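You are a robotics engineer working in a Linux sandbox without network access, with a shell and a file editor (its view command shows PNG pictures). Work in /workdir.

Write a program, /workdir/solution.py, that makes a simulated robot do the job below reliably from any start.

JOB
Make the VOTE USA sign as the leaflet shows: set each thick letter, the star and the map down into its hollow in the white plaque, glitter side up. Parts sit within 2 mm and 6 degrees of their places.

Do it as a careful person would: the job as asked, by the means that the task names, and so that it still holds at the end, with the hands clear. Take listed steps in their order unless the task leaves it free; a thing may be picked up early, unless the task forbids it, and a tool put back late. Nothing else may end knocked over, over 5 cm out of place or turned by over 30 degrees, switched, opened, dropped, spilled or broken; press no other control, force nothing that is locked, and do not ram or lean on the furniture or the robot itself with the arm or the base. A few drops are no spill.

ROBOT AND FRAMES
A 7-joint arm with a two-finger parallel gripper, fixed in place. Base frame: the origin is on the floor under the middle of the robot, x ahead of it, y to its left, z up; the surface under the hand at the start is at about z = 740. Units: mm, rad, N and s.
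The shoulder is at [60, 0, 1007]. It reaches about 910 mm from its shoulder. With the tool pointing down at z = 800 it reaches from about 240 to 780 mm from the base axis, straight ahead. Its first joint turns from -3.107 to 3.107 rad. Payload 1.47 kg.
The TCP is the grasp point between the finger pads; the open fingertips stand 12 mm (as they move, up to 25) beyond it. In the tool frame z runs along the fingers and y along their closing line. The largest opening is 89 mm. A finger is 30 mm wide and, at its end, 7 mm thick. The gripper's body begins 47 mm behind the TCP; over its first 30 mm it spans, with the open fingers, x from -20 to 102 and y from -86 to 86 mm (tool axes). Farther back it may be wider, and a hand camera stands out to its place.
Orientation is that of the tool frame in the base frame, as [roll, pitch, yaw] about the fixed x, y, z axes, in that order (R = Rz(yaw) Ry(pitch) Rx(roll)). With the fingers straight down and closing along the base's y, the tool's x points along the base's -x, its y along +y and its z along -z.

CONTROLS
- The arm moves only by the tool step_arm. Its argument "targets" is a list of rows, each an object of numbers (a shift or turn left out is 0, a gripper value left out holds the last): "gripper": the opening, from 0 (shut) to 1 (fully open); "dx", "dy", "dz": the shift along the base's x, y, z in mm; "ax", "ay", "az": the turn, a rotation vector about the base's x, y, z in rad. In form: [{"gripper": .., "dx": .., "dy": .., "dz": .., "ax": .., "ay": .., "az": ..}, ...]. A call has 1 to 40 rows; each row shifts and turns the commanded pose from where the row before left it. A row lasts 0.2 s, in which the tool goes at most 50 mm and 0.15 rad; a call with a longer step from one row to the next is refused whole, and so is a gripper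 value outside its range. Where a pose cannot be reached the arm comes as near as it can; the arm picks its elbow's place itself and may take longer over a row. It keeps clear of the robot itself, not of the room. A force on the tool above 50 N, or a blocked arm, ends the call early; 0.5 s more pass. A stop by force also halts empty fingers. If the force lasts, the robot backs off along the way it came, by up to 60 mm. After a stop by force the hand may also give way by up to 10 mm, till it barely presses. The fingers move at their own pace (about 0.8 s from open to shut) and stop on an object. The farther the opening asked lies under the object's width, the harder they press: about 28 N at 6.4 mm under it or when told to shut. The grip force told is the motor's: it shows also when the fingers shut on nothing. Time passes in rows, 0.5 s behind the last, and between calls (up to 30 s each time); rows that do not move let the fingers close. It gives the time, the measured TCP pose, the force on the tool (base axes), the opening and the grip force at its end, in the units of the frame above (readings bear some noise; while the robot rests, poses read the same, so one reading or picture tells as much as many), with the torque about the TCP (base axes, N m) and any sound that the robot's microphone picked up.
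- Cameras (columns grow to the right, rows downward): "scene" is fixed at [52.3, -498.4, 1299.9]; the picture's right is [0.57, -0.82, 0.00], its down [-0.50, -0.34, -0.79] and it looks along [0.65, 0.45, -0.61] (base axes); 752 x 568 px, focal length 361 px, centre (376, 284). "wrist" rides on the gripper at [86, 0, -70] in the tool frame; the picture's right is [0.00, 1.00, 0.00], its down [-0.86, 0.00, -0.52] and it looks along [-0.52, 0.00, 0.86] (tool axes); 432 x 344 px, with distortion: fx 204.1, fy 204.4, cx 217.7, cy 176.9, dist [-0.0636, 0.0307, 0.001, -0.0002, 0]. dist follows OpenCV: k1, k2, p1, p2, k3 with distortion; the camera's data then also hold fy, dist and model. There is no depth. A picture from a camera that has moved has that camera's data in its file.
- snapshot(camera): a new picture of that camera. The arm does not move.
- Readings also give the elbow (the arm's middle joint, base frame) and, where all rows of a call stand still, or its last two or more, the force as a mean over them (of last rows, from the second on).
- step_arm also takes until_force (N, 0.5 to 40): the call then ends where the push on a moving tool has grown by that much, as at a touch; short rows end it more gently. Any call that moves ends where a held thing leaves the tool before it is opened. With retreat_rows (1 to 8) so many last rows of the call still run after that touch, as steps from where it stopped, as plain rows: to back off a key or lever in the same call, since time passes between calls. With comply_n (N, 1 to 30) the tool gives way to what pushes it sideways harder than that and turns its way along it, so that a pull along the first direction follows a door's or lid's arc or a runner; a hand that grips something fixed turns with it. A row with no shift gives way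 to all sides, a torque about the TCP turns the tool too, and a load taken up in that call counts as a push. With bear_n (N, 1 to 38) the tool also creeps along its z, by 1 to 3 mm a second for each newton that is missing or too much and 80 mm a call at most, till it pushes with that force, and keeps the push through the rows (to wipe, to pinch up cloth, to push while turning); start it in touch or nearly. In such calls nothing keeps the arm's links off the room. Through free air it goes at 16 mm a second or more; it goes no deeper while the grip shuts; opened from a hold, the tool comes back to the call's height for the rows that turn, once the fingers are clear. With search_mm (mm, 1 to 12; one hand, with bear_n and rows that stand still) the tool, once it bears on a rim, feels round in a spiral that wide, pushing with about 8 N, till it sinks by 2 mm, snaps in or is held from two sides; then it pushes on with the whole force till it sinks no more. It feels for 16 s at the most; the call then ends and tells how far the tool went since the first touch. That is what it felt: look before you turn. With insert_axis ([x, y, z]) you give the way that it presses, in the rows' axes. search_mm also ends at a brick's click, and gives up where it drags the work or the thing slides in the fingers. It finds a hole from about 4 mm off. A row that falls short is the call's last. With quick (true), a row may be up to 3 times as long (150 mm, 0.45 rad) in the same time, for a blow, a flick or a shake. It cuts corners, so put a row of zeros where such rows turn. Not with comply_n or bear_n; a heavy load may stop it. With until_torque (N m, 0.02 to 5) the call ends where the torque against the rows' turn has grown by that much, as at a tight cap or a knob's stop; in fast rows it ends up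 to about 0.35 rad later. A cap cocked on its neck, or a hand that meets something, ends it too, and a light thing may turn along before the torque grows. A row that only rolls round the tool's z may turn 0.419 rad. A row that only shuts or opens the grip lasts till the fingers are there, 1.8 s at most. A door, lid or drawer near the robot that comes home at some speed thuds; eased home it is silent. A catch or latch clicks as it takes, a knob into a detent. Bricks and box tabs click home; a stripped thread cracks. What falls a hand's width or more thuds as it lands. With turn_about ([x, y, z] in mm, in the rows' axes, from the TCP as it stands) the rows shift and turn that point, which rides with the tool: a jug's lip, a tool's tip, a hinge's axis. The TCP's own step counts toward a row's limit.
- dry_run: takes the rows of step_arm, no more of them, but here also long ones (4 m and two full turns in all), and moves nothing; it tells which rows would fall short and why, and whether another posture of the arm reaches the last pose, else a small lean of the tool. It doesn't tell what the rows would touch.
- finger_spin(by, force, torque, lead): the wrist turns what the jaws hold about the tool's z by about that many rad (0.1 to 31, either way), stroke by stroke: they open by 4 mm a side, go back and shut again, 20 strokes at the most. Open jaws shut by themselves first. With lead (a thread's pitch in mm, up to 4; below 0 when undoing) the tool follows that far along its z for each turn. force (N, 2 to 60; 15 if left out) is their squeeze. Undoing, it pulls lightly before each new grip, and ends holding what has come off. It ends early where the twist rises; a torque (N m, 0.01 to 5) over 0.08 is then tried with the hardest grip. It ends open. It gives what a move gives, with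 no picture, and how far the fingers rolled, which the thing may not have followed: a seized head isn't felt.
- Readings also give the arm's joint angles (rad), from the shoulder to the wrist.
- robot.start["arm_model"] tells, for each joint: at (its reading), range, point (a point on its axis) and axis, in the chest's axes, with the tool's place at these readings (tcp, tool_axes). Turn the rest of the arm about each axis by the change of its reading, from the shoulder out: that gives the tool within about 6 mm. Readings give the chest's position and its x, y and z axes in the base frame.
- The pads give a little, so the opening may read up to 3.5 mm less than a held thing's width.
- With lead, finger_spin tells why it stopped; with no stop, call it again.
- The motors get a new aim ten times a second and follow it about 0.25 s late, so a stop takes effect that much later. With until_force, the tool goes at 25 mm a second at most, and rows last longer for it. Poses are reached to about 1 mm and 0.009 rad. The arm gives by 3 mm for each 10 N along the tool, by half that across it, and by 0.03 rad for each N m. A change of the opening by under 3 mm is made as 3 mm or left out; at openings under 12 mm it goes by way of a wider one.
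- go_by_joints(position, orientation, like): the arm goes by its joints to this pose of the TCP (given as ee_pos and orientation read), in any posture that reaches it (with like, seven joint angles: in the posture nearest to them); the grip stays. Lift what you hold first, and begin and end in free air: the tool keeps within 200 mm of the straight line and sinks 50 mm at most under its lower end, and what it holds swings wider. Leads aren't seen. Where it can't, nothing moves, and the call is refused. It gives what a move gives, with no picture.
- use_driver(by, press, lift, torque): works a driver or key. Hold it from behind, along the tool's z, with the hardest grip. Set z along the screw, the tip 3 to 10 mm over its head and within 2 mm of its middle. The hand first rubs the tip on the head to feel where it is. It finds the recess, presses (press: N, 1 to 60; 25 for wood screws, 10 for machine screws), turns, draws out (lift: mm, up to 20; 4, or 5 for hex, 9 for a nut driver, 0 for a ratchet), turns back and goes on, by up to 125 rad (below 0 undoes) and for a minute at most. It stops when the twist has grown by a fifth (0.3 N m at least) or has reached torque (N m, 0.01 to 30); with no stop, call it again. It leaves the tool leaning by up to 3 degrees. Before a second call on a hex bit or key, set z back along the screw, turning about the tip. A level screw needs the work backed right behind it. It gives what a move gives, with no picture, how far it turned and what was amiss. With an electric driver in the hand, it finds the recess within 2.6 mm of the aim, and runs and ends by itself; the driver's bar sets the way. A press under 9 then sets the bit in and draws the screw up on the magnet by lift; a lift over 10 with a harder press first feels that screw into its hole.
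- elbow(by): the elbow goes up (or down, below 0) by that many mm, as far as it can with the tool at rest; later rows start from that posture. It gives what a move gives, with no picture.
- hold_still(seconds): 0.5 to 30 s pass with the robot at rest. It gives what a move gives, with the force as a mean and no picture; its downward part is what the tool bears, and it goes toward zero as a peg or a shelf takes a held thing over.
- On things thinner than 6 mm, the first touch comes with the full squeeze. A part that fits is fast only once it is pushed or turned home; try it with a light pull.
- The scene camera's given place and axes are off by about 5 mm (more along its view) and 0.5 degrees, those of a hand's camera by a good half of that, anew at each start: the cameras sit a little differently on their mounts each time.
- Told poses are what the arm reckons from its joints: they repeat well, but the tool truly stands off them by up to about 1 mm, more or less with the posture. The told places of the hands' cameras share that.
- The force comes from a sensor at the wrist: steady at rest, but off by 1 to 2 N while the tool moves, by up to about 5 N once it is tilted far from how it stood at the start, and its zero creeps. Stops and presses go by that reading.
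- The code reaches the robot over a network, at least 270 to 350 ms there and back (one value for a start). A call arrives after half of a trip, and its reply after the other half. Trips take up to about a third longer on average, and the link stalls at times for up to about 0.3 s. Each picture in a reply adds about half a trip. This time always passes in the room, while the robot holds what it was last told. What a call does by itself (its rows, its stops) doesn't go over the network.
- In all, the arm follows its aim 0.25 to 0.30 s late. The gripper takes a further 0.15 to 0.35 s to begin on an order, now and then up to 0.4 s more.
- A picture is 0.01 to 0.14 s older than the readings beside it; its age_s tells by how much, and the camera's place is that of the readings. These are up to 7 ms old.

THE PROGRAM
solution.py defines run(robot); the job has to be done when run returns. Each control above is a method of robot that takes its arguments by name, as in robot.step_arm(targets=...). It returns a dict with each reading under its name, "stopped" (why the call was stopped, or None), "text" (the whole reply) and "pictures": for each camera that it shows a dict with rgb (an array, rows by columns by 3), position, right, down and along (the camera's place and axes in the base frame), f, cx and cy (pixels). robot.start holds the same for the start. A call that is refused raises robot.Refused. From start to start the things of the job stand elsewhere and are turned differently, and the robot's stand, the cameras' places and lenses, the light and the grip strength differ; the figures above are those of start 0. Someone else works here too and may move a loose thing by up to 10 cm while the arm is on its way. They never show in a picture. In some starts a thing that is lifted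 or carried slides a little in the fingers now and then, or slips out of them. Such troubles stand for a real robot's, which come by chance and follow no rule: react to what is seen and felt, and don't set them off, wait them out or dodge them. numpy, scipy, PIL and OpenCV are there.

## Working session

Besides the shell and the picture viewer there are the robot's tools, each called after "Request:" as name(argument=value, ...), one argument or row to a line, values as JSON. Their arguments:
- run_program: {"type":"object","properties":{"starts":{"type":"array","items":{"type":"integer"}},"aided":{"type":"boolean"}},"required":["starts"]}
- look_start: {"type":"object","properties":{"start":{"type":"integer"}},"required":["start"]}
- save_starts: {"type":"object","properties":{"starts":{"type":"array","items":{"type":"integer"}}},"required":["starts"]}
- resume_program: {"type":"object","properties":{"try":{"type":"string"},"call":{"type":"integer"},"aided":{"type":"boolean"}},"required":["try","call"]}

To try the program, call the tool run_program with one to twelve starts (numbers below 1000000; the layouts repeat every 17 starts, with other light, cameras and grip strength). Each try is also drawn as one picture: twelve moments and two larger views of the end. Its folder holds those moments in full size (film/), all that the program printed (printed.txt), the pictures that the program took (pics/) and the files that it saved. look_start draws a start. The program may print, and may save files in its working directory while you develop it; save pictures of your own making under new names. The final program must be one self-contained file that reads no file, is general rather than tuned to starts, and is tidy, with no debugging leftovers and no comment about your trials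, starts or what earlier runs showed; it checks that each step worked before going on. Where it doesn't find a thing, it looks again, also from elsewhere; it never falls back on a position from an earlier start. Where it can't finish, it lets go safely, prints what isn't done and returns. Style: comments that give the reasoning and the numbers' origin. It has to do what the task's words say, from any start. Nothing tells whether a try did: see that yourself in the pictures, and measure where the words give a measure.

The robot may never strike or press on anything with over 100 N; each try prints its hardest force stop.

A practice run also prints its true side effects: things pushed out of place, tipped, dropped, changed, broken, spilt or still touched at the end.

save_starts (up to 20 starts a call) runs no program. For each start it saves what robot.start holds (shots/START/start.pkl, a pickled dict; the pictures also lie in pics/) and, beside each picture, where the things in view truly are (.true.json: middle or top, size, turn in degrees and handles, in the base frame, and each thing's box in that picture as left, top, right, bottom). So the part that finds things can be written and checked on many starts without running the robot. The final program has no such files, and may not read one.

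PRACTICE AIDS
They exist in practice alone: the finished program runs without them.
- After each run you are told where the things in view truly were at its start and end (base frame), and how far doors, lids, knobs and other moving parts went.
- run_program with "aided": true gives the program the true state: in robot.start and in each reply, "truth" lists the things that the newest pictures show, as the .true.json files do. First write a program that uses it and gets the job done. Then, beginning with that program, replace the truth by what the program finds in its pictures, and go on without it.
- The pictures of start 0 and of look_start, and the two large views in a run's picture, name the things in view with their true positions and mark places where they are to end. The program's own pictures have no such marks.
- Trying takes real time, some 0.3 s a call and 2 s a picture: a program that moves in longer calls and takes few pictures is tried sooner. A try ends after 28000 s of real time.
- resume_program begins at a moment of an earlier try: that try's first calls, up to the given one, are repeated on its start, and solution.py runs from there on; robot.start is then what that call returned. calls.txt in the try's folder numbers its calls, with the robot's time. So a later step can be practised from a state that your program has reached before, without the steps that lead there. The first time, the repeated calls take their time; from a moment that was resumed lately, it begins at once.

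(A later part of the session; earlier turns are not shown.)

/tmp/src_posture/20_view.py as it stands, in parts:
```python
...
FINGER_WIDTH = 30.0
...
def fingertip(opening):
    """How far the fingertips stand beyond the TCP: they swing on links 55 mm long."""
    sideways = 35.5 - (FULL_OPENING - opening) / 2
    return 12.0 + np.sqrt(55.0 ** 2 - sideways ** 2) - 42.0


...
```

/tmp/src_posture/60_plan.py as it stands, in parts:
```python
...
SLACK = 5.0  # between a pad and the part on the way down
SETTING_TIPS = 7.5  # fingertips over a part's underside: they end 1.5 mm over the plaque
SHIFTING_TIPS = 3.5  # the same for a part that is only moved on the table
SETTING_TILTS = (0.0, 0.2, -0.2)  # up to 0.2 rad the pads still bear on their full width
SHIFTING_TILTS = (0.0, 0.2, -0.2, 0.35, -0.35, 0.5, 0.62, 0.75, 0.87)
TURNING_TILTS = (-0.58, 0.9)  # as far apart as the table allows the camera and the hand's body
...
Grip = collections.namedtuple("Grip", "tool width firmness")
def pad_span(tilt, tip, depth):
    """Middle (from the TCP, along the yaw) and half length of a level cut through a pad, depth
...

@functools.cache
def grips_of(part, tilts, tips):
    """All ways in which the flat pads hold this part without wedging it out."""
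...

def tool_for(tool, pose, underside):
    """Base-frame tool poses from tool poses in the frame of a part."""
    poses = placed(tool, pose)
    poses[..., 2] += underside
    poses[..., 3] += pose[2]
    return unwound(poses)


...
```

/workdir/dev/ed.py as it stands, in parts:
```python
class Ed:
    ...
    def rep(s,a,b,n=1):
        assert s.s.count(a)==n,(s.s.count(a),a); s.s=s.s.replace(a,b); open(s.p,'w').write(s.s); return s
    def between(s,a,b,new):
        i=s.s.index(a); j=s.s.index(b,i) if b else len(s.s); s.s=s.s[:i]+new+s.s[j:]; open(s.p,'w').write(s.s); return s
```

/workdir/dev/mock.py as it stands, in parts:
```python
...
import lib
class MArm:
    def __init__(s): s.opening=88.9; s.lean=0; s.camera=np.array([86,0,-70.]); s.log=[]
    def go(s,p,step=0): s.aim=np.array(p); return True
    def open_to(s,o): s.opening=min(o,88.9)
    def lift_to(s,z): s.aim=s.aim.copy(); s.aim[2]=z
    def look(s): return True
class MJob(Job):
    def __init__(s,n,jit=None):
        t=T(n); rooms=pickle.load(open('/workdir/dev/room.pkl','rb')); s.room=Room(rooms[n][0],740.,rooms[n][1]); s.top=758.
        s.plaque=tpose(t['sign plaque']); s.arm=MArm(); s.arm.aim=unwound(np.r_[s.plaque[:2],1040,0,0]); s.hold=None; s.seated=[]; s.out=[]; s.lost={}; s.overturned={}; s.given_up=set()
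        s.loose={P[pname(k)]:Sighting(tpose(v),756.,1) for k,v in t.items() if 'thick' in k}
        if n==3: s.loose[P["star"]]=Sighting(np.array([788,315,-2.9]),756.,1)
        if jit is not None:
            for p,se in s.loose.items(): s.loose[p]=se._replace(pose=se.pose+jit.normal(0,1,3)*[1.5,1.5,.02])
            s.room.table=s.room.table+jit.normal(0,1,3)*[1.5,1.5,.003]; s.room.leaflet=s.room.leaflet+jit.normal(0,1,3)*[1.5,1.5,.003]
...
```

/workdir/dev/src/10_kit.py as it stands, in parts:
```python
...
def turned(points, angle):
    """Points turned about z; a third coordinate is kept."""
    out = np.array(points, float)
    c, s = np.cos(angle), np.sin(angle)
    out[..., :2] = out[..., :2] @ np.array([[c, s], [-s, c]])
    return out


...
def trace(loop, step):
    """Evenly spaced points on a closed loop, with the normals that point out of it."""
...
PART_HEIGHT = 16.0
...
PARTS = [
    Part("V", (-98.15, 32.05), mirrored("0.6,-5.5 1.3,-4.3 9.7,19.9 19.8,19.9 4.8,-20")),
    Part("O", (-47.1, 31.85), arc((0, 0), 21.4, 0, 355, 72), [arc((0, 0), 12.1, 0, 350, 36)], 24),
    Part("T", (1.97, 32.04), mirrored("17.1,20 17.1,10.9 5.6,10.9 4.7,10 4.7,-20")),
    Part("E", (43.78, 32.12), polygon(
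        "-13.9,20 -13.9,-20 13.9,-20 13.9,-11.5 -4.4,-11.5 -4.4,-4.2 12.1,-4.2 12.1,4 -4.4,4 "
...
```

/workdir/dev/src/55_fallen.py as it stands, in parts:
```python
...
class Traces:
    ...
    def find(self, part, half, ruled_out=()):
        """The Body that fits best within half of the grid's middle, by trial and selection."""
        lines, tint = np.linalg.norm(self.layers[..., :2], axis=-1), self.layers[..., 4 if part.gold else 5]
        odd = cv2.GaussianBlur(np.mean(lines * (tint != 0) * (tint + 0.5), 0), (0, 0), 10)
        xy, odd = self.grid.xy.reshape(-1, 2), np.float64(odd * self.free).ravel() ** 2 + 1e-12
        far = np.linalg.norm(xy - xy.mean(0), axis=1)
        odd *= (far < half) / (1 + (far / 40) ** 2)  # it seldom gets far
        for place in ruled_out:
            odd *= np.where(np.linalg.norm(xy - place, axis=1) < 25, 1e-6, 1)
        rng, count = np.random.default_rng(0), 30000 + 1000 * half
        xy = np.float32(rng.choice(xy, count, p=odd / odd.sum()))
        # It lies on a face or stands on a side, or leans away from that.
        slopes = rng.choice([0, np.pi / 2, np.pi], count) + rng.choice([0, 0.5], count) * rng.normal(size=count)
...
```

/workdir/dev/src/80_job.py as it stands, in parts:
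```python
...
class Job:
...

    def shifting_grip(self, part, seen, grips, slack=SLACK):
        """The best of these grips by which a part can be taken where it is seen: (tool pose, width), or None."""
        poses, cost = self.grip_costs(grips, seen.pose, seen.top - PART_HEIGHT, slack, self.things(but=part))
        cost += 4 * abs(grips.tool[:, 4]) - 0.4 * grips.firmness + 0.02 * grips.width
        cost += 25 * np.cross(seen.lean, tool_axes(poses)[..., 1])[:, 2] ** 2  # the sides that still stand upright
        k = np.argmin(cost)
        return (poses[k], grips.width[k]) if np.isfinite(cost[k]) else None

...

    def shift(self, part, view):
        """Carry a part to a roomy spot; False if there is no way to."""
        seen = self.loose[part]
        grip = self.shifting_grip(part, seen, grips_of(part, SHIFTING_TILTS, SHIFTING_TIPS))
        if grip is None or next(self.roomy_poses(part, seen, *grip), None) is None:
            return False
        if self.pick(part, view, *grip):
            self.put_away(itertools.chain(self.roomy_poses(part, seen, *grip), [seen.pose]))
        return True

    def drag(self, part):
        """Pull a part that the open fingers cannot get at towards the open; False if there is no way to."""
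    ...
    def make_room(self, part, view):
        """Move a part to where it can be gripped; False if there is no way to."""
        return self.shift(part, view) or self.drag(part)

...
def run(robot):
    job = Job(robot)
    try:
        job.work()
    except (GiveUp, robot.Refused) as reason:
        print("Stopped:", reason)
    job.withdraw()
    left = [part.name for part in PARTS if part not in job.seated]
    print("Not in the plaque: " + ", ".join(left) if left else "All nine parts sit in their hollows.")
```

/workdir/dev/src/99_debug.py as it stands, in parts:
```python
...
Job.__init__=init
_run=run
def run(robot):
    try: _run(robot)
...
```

View /tmp/a506.png

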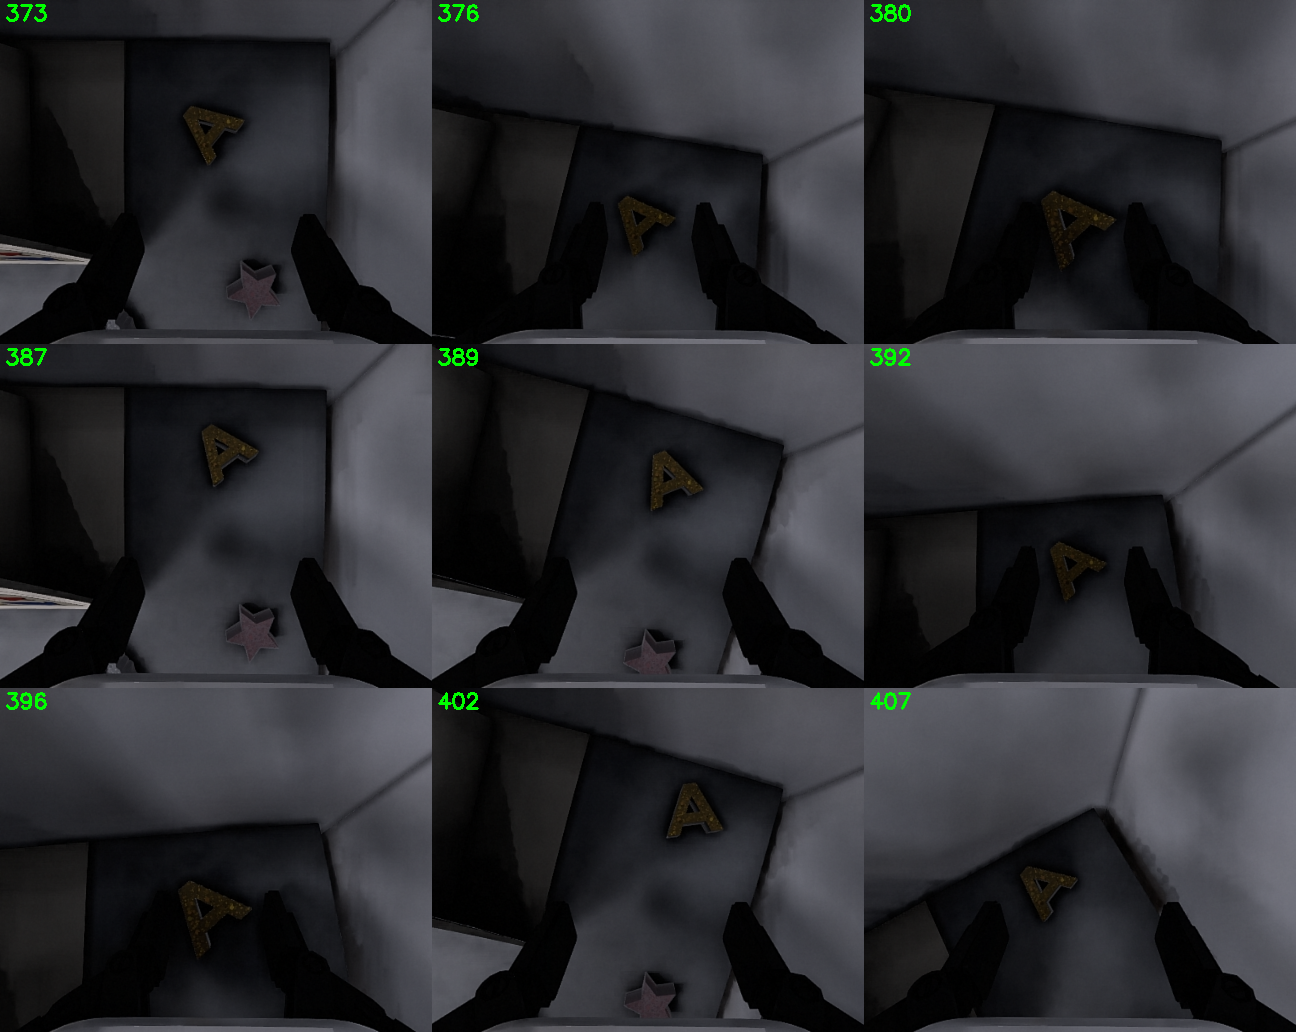

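```bash
cd /workdir/runs; for f in */notes.txt; do awk -v f=${f%/*} '/shifting_grip .*array/{g=$0} /setting_grip .*array/{g=""} / pick [A-Za-z]+ (True|False)/{ if (g!="") {print f, $4, g; g=""} }' $f; done | sed 's/  */ /g; s/shifting_grip//; s/np.float64//; s/(array(//' | cut -c1-120 | awk '{n[$2]++; if ($2=="False") print} END{for(k in n) print k,n[k]}' | tail -30; grep -h ' drag [A-Za-z]* True' */notes.txt | wc -l; for f in 0[3-5]*/notes.txt; do grep -c ' drag [A-Za-z]* True' $f | sed "s|^|${f%/*} |"; done | awk '$2>0' | tr '\n' ';'
```

```text
023_start105 False 156  V [685.46, 200.7 , 770.67, 1.62, -0.2 ]), (37.34551525957606))
024_start122 False 184  V [684.57, 200.63, 770.17, 1.63, -0.2 ]), (37.34551525957606))
050_start506 False 566  A [843.35, 227.63, 771.08, 0.95, 0.75]), (44.208097562917686))
050_start506 False 589  A [862.19, 233.67, 771.08, 0.7 , 0.75]), (44.208097562917686))
True 82
False 4
76
030_start1 1;030_start10 1;031_start10 1;038_start1070 1;038_start122 1;043_start205 1;043_start207 1;050_start503 1;050_start509 1;050_start511 1;
```

```bash
cd /workdir/runs; for f in */notes.txt; do awk -v f=${f%/*} '/setting_grip .*array/{g=$0} /shifting_grip .*array/{g=""} / pick [A-Za-z]+ (True|False)/{ if (g!="") {print f, $4, g; g=""} }' $f; done | sed 's/  */ /g; s/setting_grip//; s/np.float64//g; s/(array(//' | cut -c1-120 | awk '{n[$2]++; if ($2=="False") print} END{for(k in n) print k,n[k]}' | tail -30; cd ../dev; (time python3 mock.py) 2>&1 | cut -c1-200
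```

```text
031_start13 False 1944  star [639.21, 164.16, 771.32, -1.97, 0. ]), (42.64828674098432), (2.5132741228718345))
031_start13 False 2021  map [647.9 , 170.16, 771.44, 0.08, 0. ]), (41.57416079688113), (0.0))
031_start13 False 2036  map [650.96, 176.44, 771.44, 0.06, 0. ]), (41.57416079688113), (0.0))
031_start13 False 2050  map [650.7 , 176.4 , 771.44, 0.06, 0. ]), (41.57416079688113), (0.0))
031_start13 False 2064  map [650.68, 176.29, 771.44, 0.06, 0. ]), (41.57416079688113), (0.0))
031_start13 False 2077  map [650.76, 176.25, 771.44, 0.06, 0. ]), (41.57416079688113), (0.0))
031_start13 False 2092  map [650.6 , 176.36, 771.44, 0.06, 0. ]), (41.57416079688113), (0.0))
031_start13 False 2107  map [650.65, 176.33, 771.44, 0.05, 0. ]), (41.57416079688113), (0.0))
031_start13 False 2121  map [650.59, 176.46, 771.44, 0.06, 0. ]), (41.57416079688113), (0.0))
031_start13 False 2136  map [650.77, 176.3 , 771.44, 0.06, 0. ]), (41.57416079688113), (0.0))
031_start13 False 2151  map [650.83, 176.4 , 771.44, 0.06, 0. ]), (41.57416079688113), (0.0))
031_start13 False 2166  map [650.78, 176.32, 771.44, 0.05, 0. ]), (41.57416079688113), (0.0))
031_start13 False 2181  map [650.94, 176.48, 771.44, 0.05, 0. ]), (41.57416079688113), (0.0))
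031_start13 False 2196  map [650.81, 176.38, 771.44, 0.06, 0. ]), (41.57416079688113), (0.0))
031_start13 False 2211  map [650.57, 176.48, 771.44, 0.06, 0. ]), (41.57416079688113), (0.0))
031_start13 False 2226  map [650.85, 176.22, 771.44, 0.06, 0. ]), (41.57416079688113), (0.0))
031_start13 False 2242  map [650.87, 176.49, 771.44, 0.05, 0. ]), (41.57416079688113), (0.0))
031_start13 False 2256  map [650.71, 176.27, 771.44, 0.06, 0. ]), (41.57416079688113), (0.0))
031_start13 False 2271  map [650.54, 176.56, 771.44, 0.05, 0. ]), (41.57416079688113), (0.0))
031_start13 False 2286  map [650.81, 176.4 , 771.44, 0.05, 0. ]), (41.57416079688113), (0.0))
031_start13 False 2302  map [650.75, 176.52, 771.44, 0.06, 0. ]), (41.57416079688113), (0.0))
043_start209 False 202  O [469.28, 168.85, 771.31, -0.52, 0. ]), (42.79936373471889), (0.5235987755982988))
043_start209 False 215  O [469.18, 169.55, 771.31, -0.52, 0. ]), (42.79936373471889), (0.5235987755982988))
043_start209 False 224  O [469.31, 169.52, 771.31, -0.52, 0. ]), (42.79936373471889), (0.5235987755982988))
043_start210 False 247  T [610.35, 172.43, 772.57, -1.01, 0. ]), (9.400000000000002), (0.0))
049_start419 False 140  star [778.71, 102.13, 773.73, 0.16, 0.2 ]), (42.65965423035324), (0.0))
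049_start419 False 591  star [749.49, 82.45, 771.22, 0.36, 0. ]), (42.657162711667006), (3.7699111843077517))
049_start419 False 601  star [749.4 , 82.44, 771.22, 0.37, 0. ]), (42.657162711667006), (3.7699111843077517))
True 1163
False 144
Traceback (most recent call last):
  File "/workdir/dev/mock.py", line 46, in <module>
    j.place(p)
    ~~~~~~~^^^
  File "<string>", line 2082, in place
  File "<string>", line 1340, in straighten
AttributeError: 'MArm' object has no attribute 'is_askew'

real	0m0.507s
user	0m0.509s
sys	0m0.074s
```

```bash
cd /workdir/runs; grep -h 'shifting_grip .*array' 0[2-5]*/notes.txt | sed 's/  */ /g; s/shifting_grip//; s/np.float64//; s/(array(//; s/[][,()]/ /g' | awk '{printf "%s x%.0f y%.0f tilt%s w%.0f\n",$2,int($3/10)*10,int($4/10)*10,$7,$8}' | sort | uniq -c | awk '$5!="tilt0."' ; cd ../dev; sed -i 's/^class MArm:/class MArm:\n    is_askew=False/; s/s.given_up=set()/s.rescues=collections.Counter(); s.speckles=[]; s.disturbed=False/' mock.py; (time python3 mock.py) 2>&1 | cut -c1-200
```

```text
      1 A x370 y-390 tilt-0.58 w42
      1 A x370 y300 tilt-0.58 w42
      1 A x400 y-420 tilt-0.58 w42
      1 A x430 y-40 tilt-0.35 w42
      1 A x430 y430 tilt0.2 w45
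      1 A x440 y-30 tilt-0.35 w43
      3 A x510 y390 tilt0.5 w43
      1 A x530 y360 tilt0.35 w16
      1 A x660 y140 tilt-0.58 w49
      6 A x840 y220 tilt0.75 w44
      1 A x860 y230 tilt0.75 w44
      1 E x230 y540 tilt-0.58 w17
      1 E x280 y520 tilt0.2 w16
      1 E x410 y180 tilt-0.58 w26
      1 E x460 y-250 tilt-0.58 w26
      1 E x500 y-290 tilt-0.58 w26
      2 E x720 y-20 tilt-0.35 w40
      2 E x720 y-20 tilt0.35 w40
      1 E x740 y270 tilt-0.35 w49
      1 E x740 y280 tilt-0.35 w49
      1 O x330 y440 tilt0.2 w43
      1 O x370 y560 tilt0.35 w43
      1 S x320 y410 tilt0.35 w41
      1 S x350 y480 tilt-0.35 w16
      2 S x370 y130 tilt-0.58 w41
      1 S x580 y190 tilt-0.58 w41
      1 S x620 y110 tilt-0.58 w42
      3 S x820 y150 tilt0.5 w33
      1 S x840 y160 tilt0.5 w33
      2 T x220 y450 tilt0.2 w9
      1 T x440 y-170 tilt-0.2 w40
      1 T x460 y250 tilt-0.58 w9
      1 T x490 y260 tilt-0.58 w40
      1 T x500 y450 tilt-0.58 w10
      1 T x510 y250 tilt-0.58 w9
      1 T x510 y370 tilt0.2 w35
      2 T x610 y140 tilt-0.58 w9
      1 T x770 y210 tilt0.2 w9
      5 T x860 y120 tilt0.5 w40
      4 T x860 y140 tilt0.75 w40
      1 T x860 y140 tilt0.87 w40
      1 T x860 y150 tilt0.87 w40
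      1 U x350 y-90 tilt0.2 w45
      1 U x360 y-80 tilt-0.2 w33
      1 U x360 y-90 tilt-0.2 w46
      1 U x500 y320 tilt0.2 w16
      1 U x550 y400 tilt0.35 w33
      1 U x650 y220 tilt-0.58 w46
      1 V x240 y390 tilt0.2 w33
      1 V x330 y-330 tilt-0.58 w40
      2 V x330 y-340 tilt-0.58 w40
      1 V x340 y-320 tilt-0.58 w40
      1 V x340 y-340 tilt-0.58 w37
      1 V x470 y250 tilt0.2 w37
      1 V x470 y380 tilt-0.58 w40
      1 V x530 y-50 tilt0.35 w39
      4 V x640 y160 tilt-0.2 w37
      2 V x680 y190 tilt-0.2 w37
      5 V x680 y200 tilt-0.2 w37
      1 V x720 y240 tilt-0.2 w47
      5 V x780 y30 tilt-0.35 w40
      7 V x790 y70 tilt0.2 w37
      3 V x800 y240 tilt0.35 w40
      1 V x810 y240 tilt0.35 w40
      1 map x190 y500 tilt-0.2 w41
      1 map x230 y280 tilt-0.58 w42
      1 map x270 y300 tilt-0.58 w42
      1 map x290 y-80 tilt-0.58 w42
      1 map x290 y-90 tilt-0.58 w42
      1 map x300 y200 tilt-0.58 w42
      1 map x370 y150 tilt-0.58 w42
      1 map x400 y240 tilt-0.58 w42
      1 map x420 y240 tilt0.2 w65
      1 map x430 y340 tilt0.2 w67
      1 map x430 y360 tilt0.2 w38
      1 map x430 y500 tilt0.35 w71
      1 map x440 y-380 tilt0.9 w65
      1 map x460 y150 tilt-0.58 w42
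      1 map x480 y230 tilt-0.58 w42
      1 map x510 y430 tilt0.35 w69
      5 map x520 y-10 tilt0.35 w69
      1 map x520 y-50 tilt0.2 w68
      1 map x520 y-70 tilt0.2 w65
      1 map x550 y120 tilt-0.58 w42
      1 map x560 y210 tilt-0.58 w42
      1 map x560 y60 tilt-0.58 w41
      1 map x590 y-30 tilt-0.58 w65
      1 map x590 y-70 tilt-0.58 w41
      1 map x600 y-10 tilt0.9 w65
      1 map x640 y150 tilt-0.58 w41
      1 map x640 y160 tilt0.9 w65
      1 map x680 y70 tilt-0.58 w65
      1 map x700 y120 tilt0.9 w65
      1 map x720 y140 tilt-0.58 w41
      1 map x780 y180 tilt-0.35 w65
      7 map x860 y120 tilt0.5 w41
      1 star x100 y480 tilt-0.58 w45
      1 star x160 y490 tilt-0.58 w45
      1 star x220 y280 tilt-0.58 w45
      1 star x270 y210 tilt-0.58 w45
      1 star x270 y300 tilt-0.58 w45
      1 star x300 y220 tilt-0.58 w45
      1 star x340 y460 tilt-0.58 w45
      1 star x340 y470 tilt-0.58 w45
      1 star x380 y470 tilt-0.58 w45
      1 star x390 y250 tilt-0.58 w45
      1 star x400 y370 tilt0.2 w43
      1 star x410 y190 tilt-0.58 w45
      1 star x450 y-350 tilt-0.58 w45
      3 star x450 y220 tilt-0.58 w45
      3 star x450 y230 tilt-0.58 w45
      1 star x460 y-360 tilt-0.58 w45
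      1 star x460 y440 tilt0.2 w45
      1 star x460 y450 tilt0.2 w45
      2 star x480 y-370 tilt-0.58 w45
      2 star x490 y-360 tilt-0.58 w45
      1 star x490 y440 tilt0.35 w43
      1 star x500 y230 tilt0.2 w43
      1 star x510 y10 tilt-0.58 w45
      1 star x640 y10 tilt-0.58 w45
      1 star x680 y170 tilt-0.58 w45
      1 star x740 y70 tilt-0.58 w45
      1 star x780 y90 tilt-0.58 w45
      1 star x790 y130 tilt-0.58 w45
      1 star x800 y40 tilt0.35 w43
0 V O T(0.2) E U(0.2) S A star map 1s
1 V O DRAGT(t0.9,[ 26. -31.],c20) T(0.9) >-450,70 T E U S A star(0.2) map 2s
2 V(0.3) >-389,145 V O T E U S A star map 1s
3 V(-0.2) >-164,55 V O T E U S A DRAGstar(t0.5,[  -0. -130.],c9) star(-0.2) map 2s
4 V(-0.2) >-420,55 V O T E U S A star(-0.2) map 1s
5 V O T E(-0.2) U S A star map 1s
6 V O T E U S(0.5) >-405,145 S A star(0.2) map 1s
7 V >-495,70 V O T E U(0.2) S A star map 1s
8 V O T E U S A star map 1s
9 V(-0.3) >-465,54 V O T(0.5) >-480,55 T E U S A star map 2s
10 V O T E U S DRAGA(t0.6,[ 27. -75.],c13) A(0.2) star map 1s
11 V O T E(0.3) >-210,160 E U S A star(0.2) map 1s
12 V O T E U S A star map 1s
13 V O T E U S A(0.8) >-435,70 A star(-0.2) map 2s
14 V O T E(-0.2) U S(0.2) A star map 1s
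15 V(0.2) >-465,54 V O T E U S A star map(0.5) >-420,54 map 2s
16 V O T E(-0.3) >-285,54 E U S A star map 1s

real	0m22.911s
user	0m21.610s
sys	0m0.994s
```

```bash
cd /workdir/dev; cp -r src /tmp/src_506; cat > /tmp/e.py <<'E'
from ed import Ed
e=Ed('60_plan.py')
e.between('@functools.cache\ndef grips_of','def tool_for','''def squeeze(outline, facing, middle, half):
    """Where two pads of this half length that close along y come to bear on an outline, and how
    firmly: (high y, low y, firmness). None if they would wedge it out."""
    along, across = outline.T
    under = abs(along - middle) <= half
    high, low = across[under].max(), across[under].min()
    one = under & (across > high - 0.4) & (facing > 0.92)
    other = under & (across < low + 0.4) & (facing < -0.92)
    if not (one.any() and other.any()):
        return None
    firmness = min(along[one].max() - along[other].min(), along[other].max() - along[one].min())
    return (high, low, firmness) if firmness > -4 else None


@functools.cache
def grips_of(part, tilts, tips):
    """All ways in which the flat pads hold this part, even if they stand a little off along it."""
    outline, normals = trace(part.outer, 0.4)
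    grips = []
    for yaw in np.radians(np.arange(0, 360, 6)):
        points, facing = turned(outline, -yaw), turned(normals, -yaw)[:, 1]
        for tilt, shift in itertools.product(tilts, (0, -4, 4, -8, 8)):
            depth = PART_HEIGHT - tips - 2.5
            bearings = [squeeze(points, facing, shift + miss, pad_span(tilt, 0, depth)[1]) for miss in (0, -MISS, MISS)]
            if None in bearings or np.ptp(bearings, axis=0)[:2].max() > 2:
                continue
            high, low, firmness = bearings[0]
            tip = fingertip(high - low)
            xy = turned([shift - pad_span(tilt, tip, depth)[0], (high + low) / 2], yaw)
            z = tips + tip * np.cos(tilt) + FINGER_WIDTH / 2 * abs(np.sin(tilt))
            grips.append((*xy, z, yaw, tilt, high - low, min(firmness, 8) - 0.25 * abs(shift)))
    grips = np.array(grips)
    return Grip(grips[:, :5], grips[:, 5], grips[:, 6])


''')
e.rep('SETTING_TIPS = 7.5','MISS = 2.5  # by which the pads may stand off along a part, from the errors of sight and arm\nSETTING_TIPS = 7.5')
E
cat ed.py; cat > g1.py <<'E'
from lib import *
for p in PARTS:
    g=grips_of(p,SETTING_TILTS,SETTING_TIPS); h=grips_of(p,SHIFTING_TILTS,SHIFTING_TIPS); k=grips_of(p,TURNING_TILTS,SHIFTING_TIPS)
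    def yaws(g,m): return sorted(set(np.degrees(g.tool[m,3]).round().astype(int).tolist())&set(range(180)))
    print(p.name,(g.firmness>3).sum(),len(h.width),len(k.width),'set',yaws(g,g.firmness>3) if p.name!='O' else '','t.75',yaws(h,h.tool[:,4]==.75) if p.name!='O' else '')
E
python3 g1.py; PYTHONPATH=. python3 /tmp/e.py; python3 g1.py; python3 mock.py | cut -c1-200
```

```text
class Ed:
    def __init__(s,n): s.p='/workdir/dev/src/'+n; s.s=open(s.p).read()
    def rep(s,a,b,n=1):
        assert s.s.count(a)==n,(s.s.count(a),a); s.s=s.s.replace(a,b); open(s.p,'w').write(s.s); return s
    def between(s,a,b,new):
        i=s.s.index(a); j=s.s.index(b,i) if b else len(s.s); s.s=s.s[:i]+new+s.s[j:]; open(s.p,'w').write(s.s); return s
V 18 664 120 set [0] t.75 [18, 30, 36, 48, 72, 78, 84, 90, 96, 102, 108, 132, 144, 150, 162]
O 900 2700 600 set  t.75 
T 54 854 178 set [0, 90] t.75 [0, 6, 12, 18, 24, 30, 72, 78, 84, 90, 96, 102, 108, 150, 156, 162, 168, 174]
E 60 592 136 set [0, 90] t.75 [0, 30, 36, 84, 90, 96, 144, 150]
U 48 1332 292 set [0, 90] t.75 [0, 6, 12, 18, 24, 30, 36, 42, 48, 72, 78, 84, 90, 96, 102, 108, 132, 138, 144, 150, 156, 162, 168, 174]
S 264 2014 476 set [0, 6, 12, 18, 24, 30, 36, 138, 144, 150, 156, 162, 168, 174] t.75 [0, 6, 12, 18, 24, 30, 36, 42, 48, 54, 60, 84, 90, 96, 102, 108, 120, 126, 132, 138, 144, 150, 156, 162, 168, 174]
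A 42 646 124 set [0, 66, 114] t.75 [30, 36, 48, 54, 66, 72, 78, 84, 96, 102, 108, 114, 120, 126, 132, 144, 150]
star 30 814 142 set [0, 36, 72, 108, 144] t.75 [12, 18, 24, 48, 54, 84, 90, 96, 126, 132, 162]
map 60 1094 252 set [0, 84, 108, 156, 162] t.75 [0, 6, 12, 18, 36, 54, 60, 72, 78, 84, 90, 96, 102, 108, 114, 120, 150, 156, 162, 168, 174]
V 6 462 84 set [0] t.75 [30, 36, 72, 78, 90, 102, 108, 144, 150]
O 900 2700 600 set  t.75 
T 54 616 122 set [0, 90] t.75 [0, 6, 24, 30, 78, 84, 90, 96, 102, 150, 156, 174]
E 60 504 92 set [0, 90] t.75 [0, 30, 36, 84, 90, 96, 144, 150]
U 48 1108 216 set [0, 90] t.75 [18, 24, 30, 36, 42, 48, 78, 84, 90, 96, 102, 132, 138, 144, 150, 156, 162]
S 264 1920 434 set [0, 6, 12, 18, 24, 30, 36, 138, 144, 150, 156, 162, 168, 174] t.75 [0, 6, 12, 18, 24, 30, 36, 42, 48, 54, 60, 90, 96, 102, 120, 126, 132, 138, 144, 150, 156, 162, 168, 174]
A 36 388 64 set [66, 114] t.75 [30, 36, 66, 102, 114, 144, 150]
star 0 644 108 set [] t.75 [12, 18, 24, 48, 54, 84, 90, 96, 126, 132, 162]
map 52 780 166 set [0, 84, 108, 156, 162] t.75 [0, 6, 12, 54, 60, 72, 78, 84, 90, 96, 102, 108, 114, 120, 162, 168, 174]
0 V O T(0.2) E U(0.2) S A map >-465,54 FAILstar[-257.   56.] map 7s
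1 V O DRAGT(t0.9,[ 26. -31.],c20) T(0.9) >-450,70 T E U S A >-450,55 A DRAGstar(t-0.3,[  23. -128.],c28) map >-450,55 FAILstar[-90. 181.] map 10s
2 V(0.3) >-389,145 V O T E U S A DRAGstar(t0.0,[40.  0.],c51) map >-374,130 FAILstar[-118.  206.] map 10s
3 V(-0.2) >-164,55 V O T E U S A DRAGstar(t0.5,[  -0. -130.],c9) DRAGstar(t-0.3,[-20. -35.],c34) map >-284,130 DRAGstar(t0.0,[-20. -35.],c21) FAILstar[-87. 179.] map 11s
4 V(-0.2) >-420,55 V O T E U S A DRAGstar(t0.5,[-69. -40.],c21) FAILstar[-138.  379.] map 6s
5 V O T E(-0.2) U S A map >-315,55 FAILstar[-126.   69.] map 6s
6 V O T E U S(0.5) >-405,145 S A DRAGstar(t0.2,[  44. -122.],c22) map >-390,129 FAILstar[-93. 120.] map 10s
7 V >-495,70 V O T E U(0.2) S A map >-495,70 FAILstar[-76. 174.] map 6s
8 V O T E U S A FAILstar[-378.  117.] map 3s
9 V(-0.3) >-465,54 V O T(0.5) >-480,55 T E U S A map >-420,55 FAILstar[-143.  167.] map 7s
10 V O T E U S DRAGA(t0.6,[ 27. -75.],c13) A DRAGstar(t0.0,[-20. -35.],c22) map >-449,54 FAILstar[-85. 215.] map 8s
11 V O T E(0.3) >-210,160 E U S A DRAGstar(t0.2,[-14. -79.],c48) FAILstar[-111.  242.] map 7s
12 V O T E U S A DRAGstar(t-0.2,[-31. -26.],c21) FAILstar[-85. 224.] map 7s
13 V O T E U S DRAGA(t0.6,[ -0. -80.],c18) A(0.3) >-435,70 A DRAGstar(t0.2,[-40. -69.],c23) map >-435,55 FAILstar[-101.  212.] map 9s
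14 V O T E(-0.2) U S(0.2) A DRAGstar(t0.0,[-14. -38.],c21) FAILstar[-108.  197.] map 6s
15 V(0.2) >-465,54 V O T E U S A map(0.5) >-420,54 FAILstar[-144.  186.] map 6s
16 V O T E(-0.3) >-285,54 E U S A DRAGstar(t0.0,[-20.  35.],c20) FAILstar[-89.  54.] map 6s
```

```bash
cd /workdir/dev; cat > /tmp/e.py <<'E'
from ed import Ed
e=Ed('60_plan.py')
e.rep('''def grips_of(part, tilts, tips):
    """All ways in which the flat pads hold this part, even if they stand a little off along it."""''','''def grips_of(part, tilts, tips, miss=0):
    """All ways in which the flat pads hold this part, even if they stand off along it by miss."""''')
e.rep('''            bearings = [squeeze(points, facing, shift + miss, pad_span(tilt, 0, depth)[1]) for miss in (0, -MISS, MISS)]
            if None in bearings or np.ptp(bearings, axis=0)[:2].max() > 2:
                continue
            high, low, firmness = bearings[0]
''','''            half = pad_span(tilt, 0, depth)[1]
            holds = {off: squeeze(points, facing, shift + off, half) for off in {0, -miss, miss}}
            if None in holds.values():
                continue
            high, low, firmness = holds[0]
''')
e.rep('return (high, low, firmness) if firmness > -4 else None','return None if firmness < -4 else (high, low, firmness)')
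e=Ed('80_job.py')
e.rep('''    def shift(self, part, view):
        """Carry a part to a roomy spot; False if there is no way to."""
        seen = self.loose[part]
        grip = self.shifting_grip(part, seen, grips_of(part, SHIFTING_TILTS, SHIFTING_TIPS))''','''    def shift(self, part, view, miss):
        """Carry a part to a roomy spot, by a grip that allows for this miss; False if there is no way to."""
        seen = self.loose[part]
        grip = self.shifting_grip(part, seen, grips_of(part, SHIFTING_TILTS, SHIFTING_TIPS, miss))''')
e.rep('''        """Move a part to where it can be gripped; False if there is no way to."""
        return self.shift(part, view) or self.drag(part)''','''        """Move a part to where it can be gripped; False if there is no way to. A grip by the pads'
        very edges comes last, since it may squeeze the part out, deeper into its corner."""
        return self.shift(part, view, MISS) or self.drag(part) or self.shift(part, view, 0)''')
E
PYTHONPATH=. python3 /tmp/e.py; python3 g1.py | cut -c1-60; (python3 mock.py > /tmp/m0.txt & python3 mock.py 100 > /tmp/m1.txt & python3 mock.py 200 > /tmp/m2.txt & python3 mock.py 300 > /tmp/m3.txt; wait); cat /tmp/m0.txt; grep -h 'DRAG\|FAIL\|NO\|(0.[5-9])' /tmp/m[123].txt | sort -n; nproc
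```

```text
V 18 664 120 set [0] t.75 [18, 30, 36, 48, 72, 78, 84, 90, 9
O 900 2700 600 set  t.75 
T 54 854 178 set [0, 90] t.75 [0, 6, 12, 18, 24, 30, 72, 78,
E 60 592 136 set [0, 90] t.75 [0, 30, 36, 84, 90, 96, 144, 1
U 48 1332 292 set [0, 90] t.75 [0, 6, 12, 18, 24, 30, 36, 42
S 264 2014 476 set [0, 6, 12, 18, 24, 30, 36, 138, 144, 150,
A 42 646 124 set [0, 66, 114] t.75 [30, 36, 48, 54, 66, 72, 
star 30 814 142 set [0, 36, 72, 108, 144] t.75 [12, 18, 24, 
map 60 1094 252 set [0, 84, 108, 156, 162] t.75 [0, 6, 12, 1
0 V O T(0.2) E U(0.2) S A star map 3s
1 V O DRAGT(t0.9,[ 26. -31.],c20) T(0.9) >-450,70 T E U S A star(0.2) map 4s
2 V(0.3) >-389,145 V O T E U S A star map 3s
3 V(-0.2) >-164,55 V O T E U S A DRAGstar(t0.5,[  -0. -130.],c9) star(-0.2) map 4s
4 V(-0.2) >-420,55 V O T E U S A star(-0.2) map 3s
5 V O T E(-0.2) U S A star map 2s
6 V O T E U S(0.5) >-405,145 S A star(0.2) map 3s
7 V >-495,70 V O T E U(0.2) S A star map 3s
8 V O T E U S A star map 2s
9 V(-0.3) >-465,54 V O T(0.5) >-480,55 T E U S A star map 3s
10 V O T E U S DRAGA(t0.6,[ 27. -75.],c13) A(0.2) star map 3s
11 V O T E(0.3) >-210,160 E U S A star(0.2) map 3s
12 V O T E U S A star map 2s
13 V O T E U S DRAGA(t0.6,[ -0. -80.],c18) A(0.3) >-435,70 A star(-0.2) map 3s
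14 V O T E(-0.2) U S(0.2) A star map 2s
15 V(0.2) >-465,54 V O T E U S A star map(0.5) >-420,54 map 4s
16 V O T E(-0.3) >-285,54 E U S A star map 2s
1 V O DRAGT(t0.9,[ 26. -31.],c18) T(0.9) >-450,69 T E U S A star(-0.2) map 4s
1 V O DRAGT(t0.9,[ 26. -31.],c20) T(0.8) >-450,70 T E U S A star(-0.2) map 3s
1 V O T(0.9) >-450,69 T E U S A star(0.3) >-450,69 star map 4s
2 V(0.5) >-390,145 V O T E U S A star map 3s
3 V(-0.2) >-165,55 V O T E U S A DRAGstar(t0.5,[  -0. -130.],c11) star(-0.2) map 3s
3 V(-0.2) >-329,55 V O T E U S A DRAGstar(t0.5,[   0. -130.],c7) star(-0.2) map 3s
3 V(-0.3) >-330,55 V O T E U S A DRAGstar(t0.5,[  -0. -130.],c7) star(-0.2) map 4s
6 V O T E U S(0.5) >-404,145 S A star(0.2) map 4s
6 V O T E U S(0.5) >-405,144 S A star(0.2) map 3s
6 V O T E U S(0.5) >-405,144 S A star(0.2) map 4s
9 V(-0.2) O T(0.5) >-479,54 T E U S A star map 3s
9 V(-0.3) >-465,54 V O T(0.5) >-480,54 T E U S A star map 3s
9 V(-0.3) >-480,54 V O T(0.5) >-480,54 T E U S A star map 3s
10 V O T E U S A(0.5) >-449,55 A star map 4s
10 V O T E U S DRAGA(t0.6,[ 27. -75.],c10) A(0.2) star map 4s
10 V O T E U S DRAGA(t0.6,[ 40. -69.],c10) A(0.2) star map 3s
13 V O T E U S DRAGA(t0.6,[ -0. -80.],c22) A(0.2) star(-0.2) map 3s
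13 V O T E U S DRAGA(t0.8,[ 14. -79.],c18) A(0.2) star(-0.2) map 3s
13 V O T E U S DRAGA(t0.8,[ 14. -79.],c19) A(0.2) star(-0.2) map 3s
15 V(0.2) >-465,55 V O T E U S A star map(0.5) >-315,55 map 4s
15 V(0.2) >-465,55 V O T E U S A star map(0.5) >-434,55 map 4s
15 V(0.2) >-465,55 V O T E U S A star map(0.5) >-435,55 map 4s
16 V O T DRAGE(t0.6,[ 27. -75.],c12) E U S A star map 2s
2
```

```bash
cd /workdir/dev; cat > /tmp/e.py <<'E'
from ed import Ed
e=Ed('80_job.py')
e.rep('''    except (GiveUp, robot.Refused) as reason:
        print("Stopped:", reason)
''','''    except Exception as reason:  # whatever it is, the hand has to let go and come clear
        print(f"Stopped: {reason!r}")
''')
e=Ed('99_debug.py')
e.rep('_run=run\n','''_work=Job.work
def work(self):
    try: _work(self)
    except Exception: traceback.print_exc(); traceback.print_exc(file=OUT); raise
Job.work=work
_run=run
''')
E
PYTHONPATH=. python3 /tmp/e.py; sh build.sh; awk 'length>120{print FILENAME": "FNR}' src/[0-8]*.py; cd ..; sh dev/sum.sh '050_*' 6 | cut -c1-200
```

```text
== 050_start500
      16 STOP UNTWIST [ 1.46 -0.2  -0.59  2.   -0.12  1.32 -2.3 ] [ 0.8  -0.17  0.01  2.    0.    1.3   0.  ] [-0.2 -0.1  0.1 -2.4  0. ]
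   [shift V True] V:0 O:0 T:0 E:0 U:1 S:-0 A:0 star:5 0 map:0 
     691 END VOTEUSAstarmap 757.93 cpu 29.07
== 050_start501
      18 STOP UNTWIST [ 1.35 -0.18 -0.33  2.   -0.06  1.31 -2.35] [ 0.96 -0.16  0.03  2.    0.    1.31 -0.  ] [ 0.5  0.2  0.2 -2.4 -0. ]
   V:6 6 6 6 0 O:0 T:-0 E:-0 U:0 S:-0 A:6 0 star:5 1 map:1 
     795 END VOTEUSAstarmap 758.63 cpu 29.69
== 050_start502
[shift V True] V:0 O:0 [shift T True] T:0 E:0 U:-0 S:-0 A:0 star:0 map:-0 
     744 END VOTEUSAstarmap 758.13 cpu 35.23
== 050_start503
      30 STOP UNTWIST [-1.12 -1.42  0.91  1.88  1.18  2.14  1.47] [ 0.87 -0.17  0.04  2.    0.    1.31 -0.01] [ 0.5  -0.6  -1.1   2.41 -0.01]
   V:6 0 O:-0 T:-0 E:0 U:0 S:0 [shift A False] [drag A True] A:-0 star:6 6 0 map:0 
     723 END VOTEUSAstarmap 757.93 cpu 28.15
== 050_start504
V:8 [insert False ] V:-0 O:0 T:-0 [shift E True] E:0 U:6 5 5 5 0 S:0 A:1 star:5 6 0 map:0 
     776 END VOTEUSAstarmap 757.83 cpu 32.01
== 050_start505
      25 STOP UNTWIST [ 0.68 -0.24 -0.77  2.   -0.17  1.32 -2.26] [-0.18 -0.17 -0.    2.01  0.    1.3   0.  ] [-0.7  0.1 -0.5 -2.4 -0. ]
   V:6 1 O:0 T:0 E:0 U:0 S:0 A:-0 star:0 map:6 6 6 6 6 6 6 6 0 
     780 END VOTEUSAstarmap 757.93 cpu 29.81
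== 050_start506
      20 STOP UNTWIST [ 0.14 -0.19  0.52  2.    0.09  1.31  2.33] [ 0.67 -0.17  0.04  2.    0.01  1.31 -0.  ] [ 0.2 -0.2 -0.2  2.4 -0. ]
   V:0 O:0 T:1 E:1 U:0 S:0 [pick A False] [shift A True] [pick A False] [shift A True] [shift A False] [drag A False] star:6 1 map:0 [shift A False] [drag A False] 
     753 END VOTEUSstarmap 758.23 cpu 39.71
== 050_start507
     127 STOP UNTWIST [ 0.16 -0.17 -0.17  2.   -0.03  1.31 -0.46] [ 0.   -0.17 -0.03  2.   -0.    1.31  0.  ] [ 0.2  -0.2   1.   -0.48  0.  ]
   V:0 O:-0 T:0 E:8 [insert False ] E:0 U:0 S:1 A:0 star:-0 map:0 
     720 END VOTEUSAstarmap 757.93 cpu 28.48
== 050_start508
[shift V True] V:0 O:-0 T:0 E:0 U:0 S:-0 A:1 star:-0 [shift map True] map:-0 
     721 END VOTEUSAstarmap 757.83 cpu 30.0
== 050_start509
      18 STOP UNTWIST [ 1.21 -0.18 -0.25  2.   -0.04  1.3  -2.37] [ 0.97 -0.17 -0.04  2.   -0.    1.31  0.  ] [-0.4  0.1  0.2 -2.4  0. ]
   V:6 6 0 O:0 T:0 [shift E False] [drag E True] E:0 
     457 STOP lower_to/insert/attempt [ 0.06  0.2   0.9  -0.01  0.  ] [-0.7, -0.6, -0.2] 39.9 stopped in row 8: the force on the tool changed by as much 
   U:11 [insert False ] U:0 S:6 0 A:0 star:1 map:0 
     794 END VOTEUSAstarmap 757.93 cpu 39.54
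== 050_start510
V:1 O:-0 T:0 E:0 U:-0 S:-0 
     496 SLIP A lift_to/lift/pick [376.1  148.6  810.5    1.83  -0.  ] 28.8 stopped in row 4: the held thing left the tool; the commanded pose is now the
   [rescue A True] A:0 star:1 map:-0 
     774 END VOTEUSAstarmap 758.43 cpu 29.51
== 050_start511
      18 STOP UNTWIST [ 1.18 -0.19 -0.5   2.   -0.09  1.31 -2.32] [ 0.64 -0.17 -0.01  2.    0.    1.3   0.  ] [-0.6  0.1 -0.1 -2.4  0. ]
   V:0 O:0 [shift T False] [drag T True] [shift T True] T:0 E:0 U:-0 S:0 [shift A True] A:0 
     659 SLIP star go/travel/insert [709.8  182.8  809.3   -1.72  -0.2 ] 3.0 stopped in row 6: the held thing left the tool; the commanded pose is now th
   [rescue star True] star:0 map:0 
     894 END VOTEUSAstarmap 757.93 cpu 32.46
```

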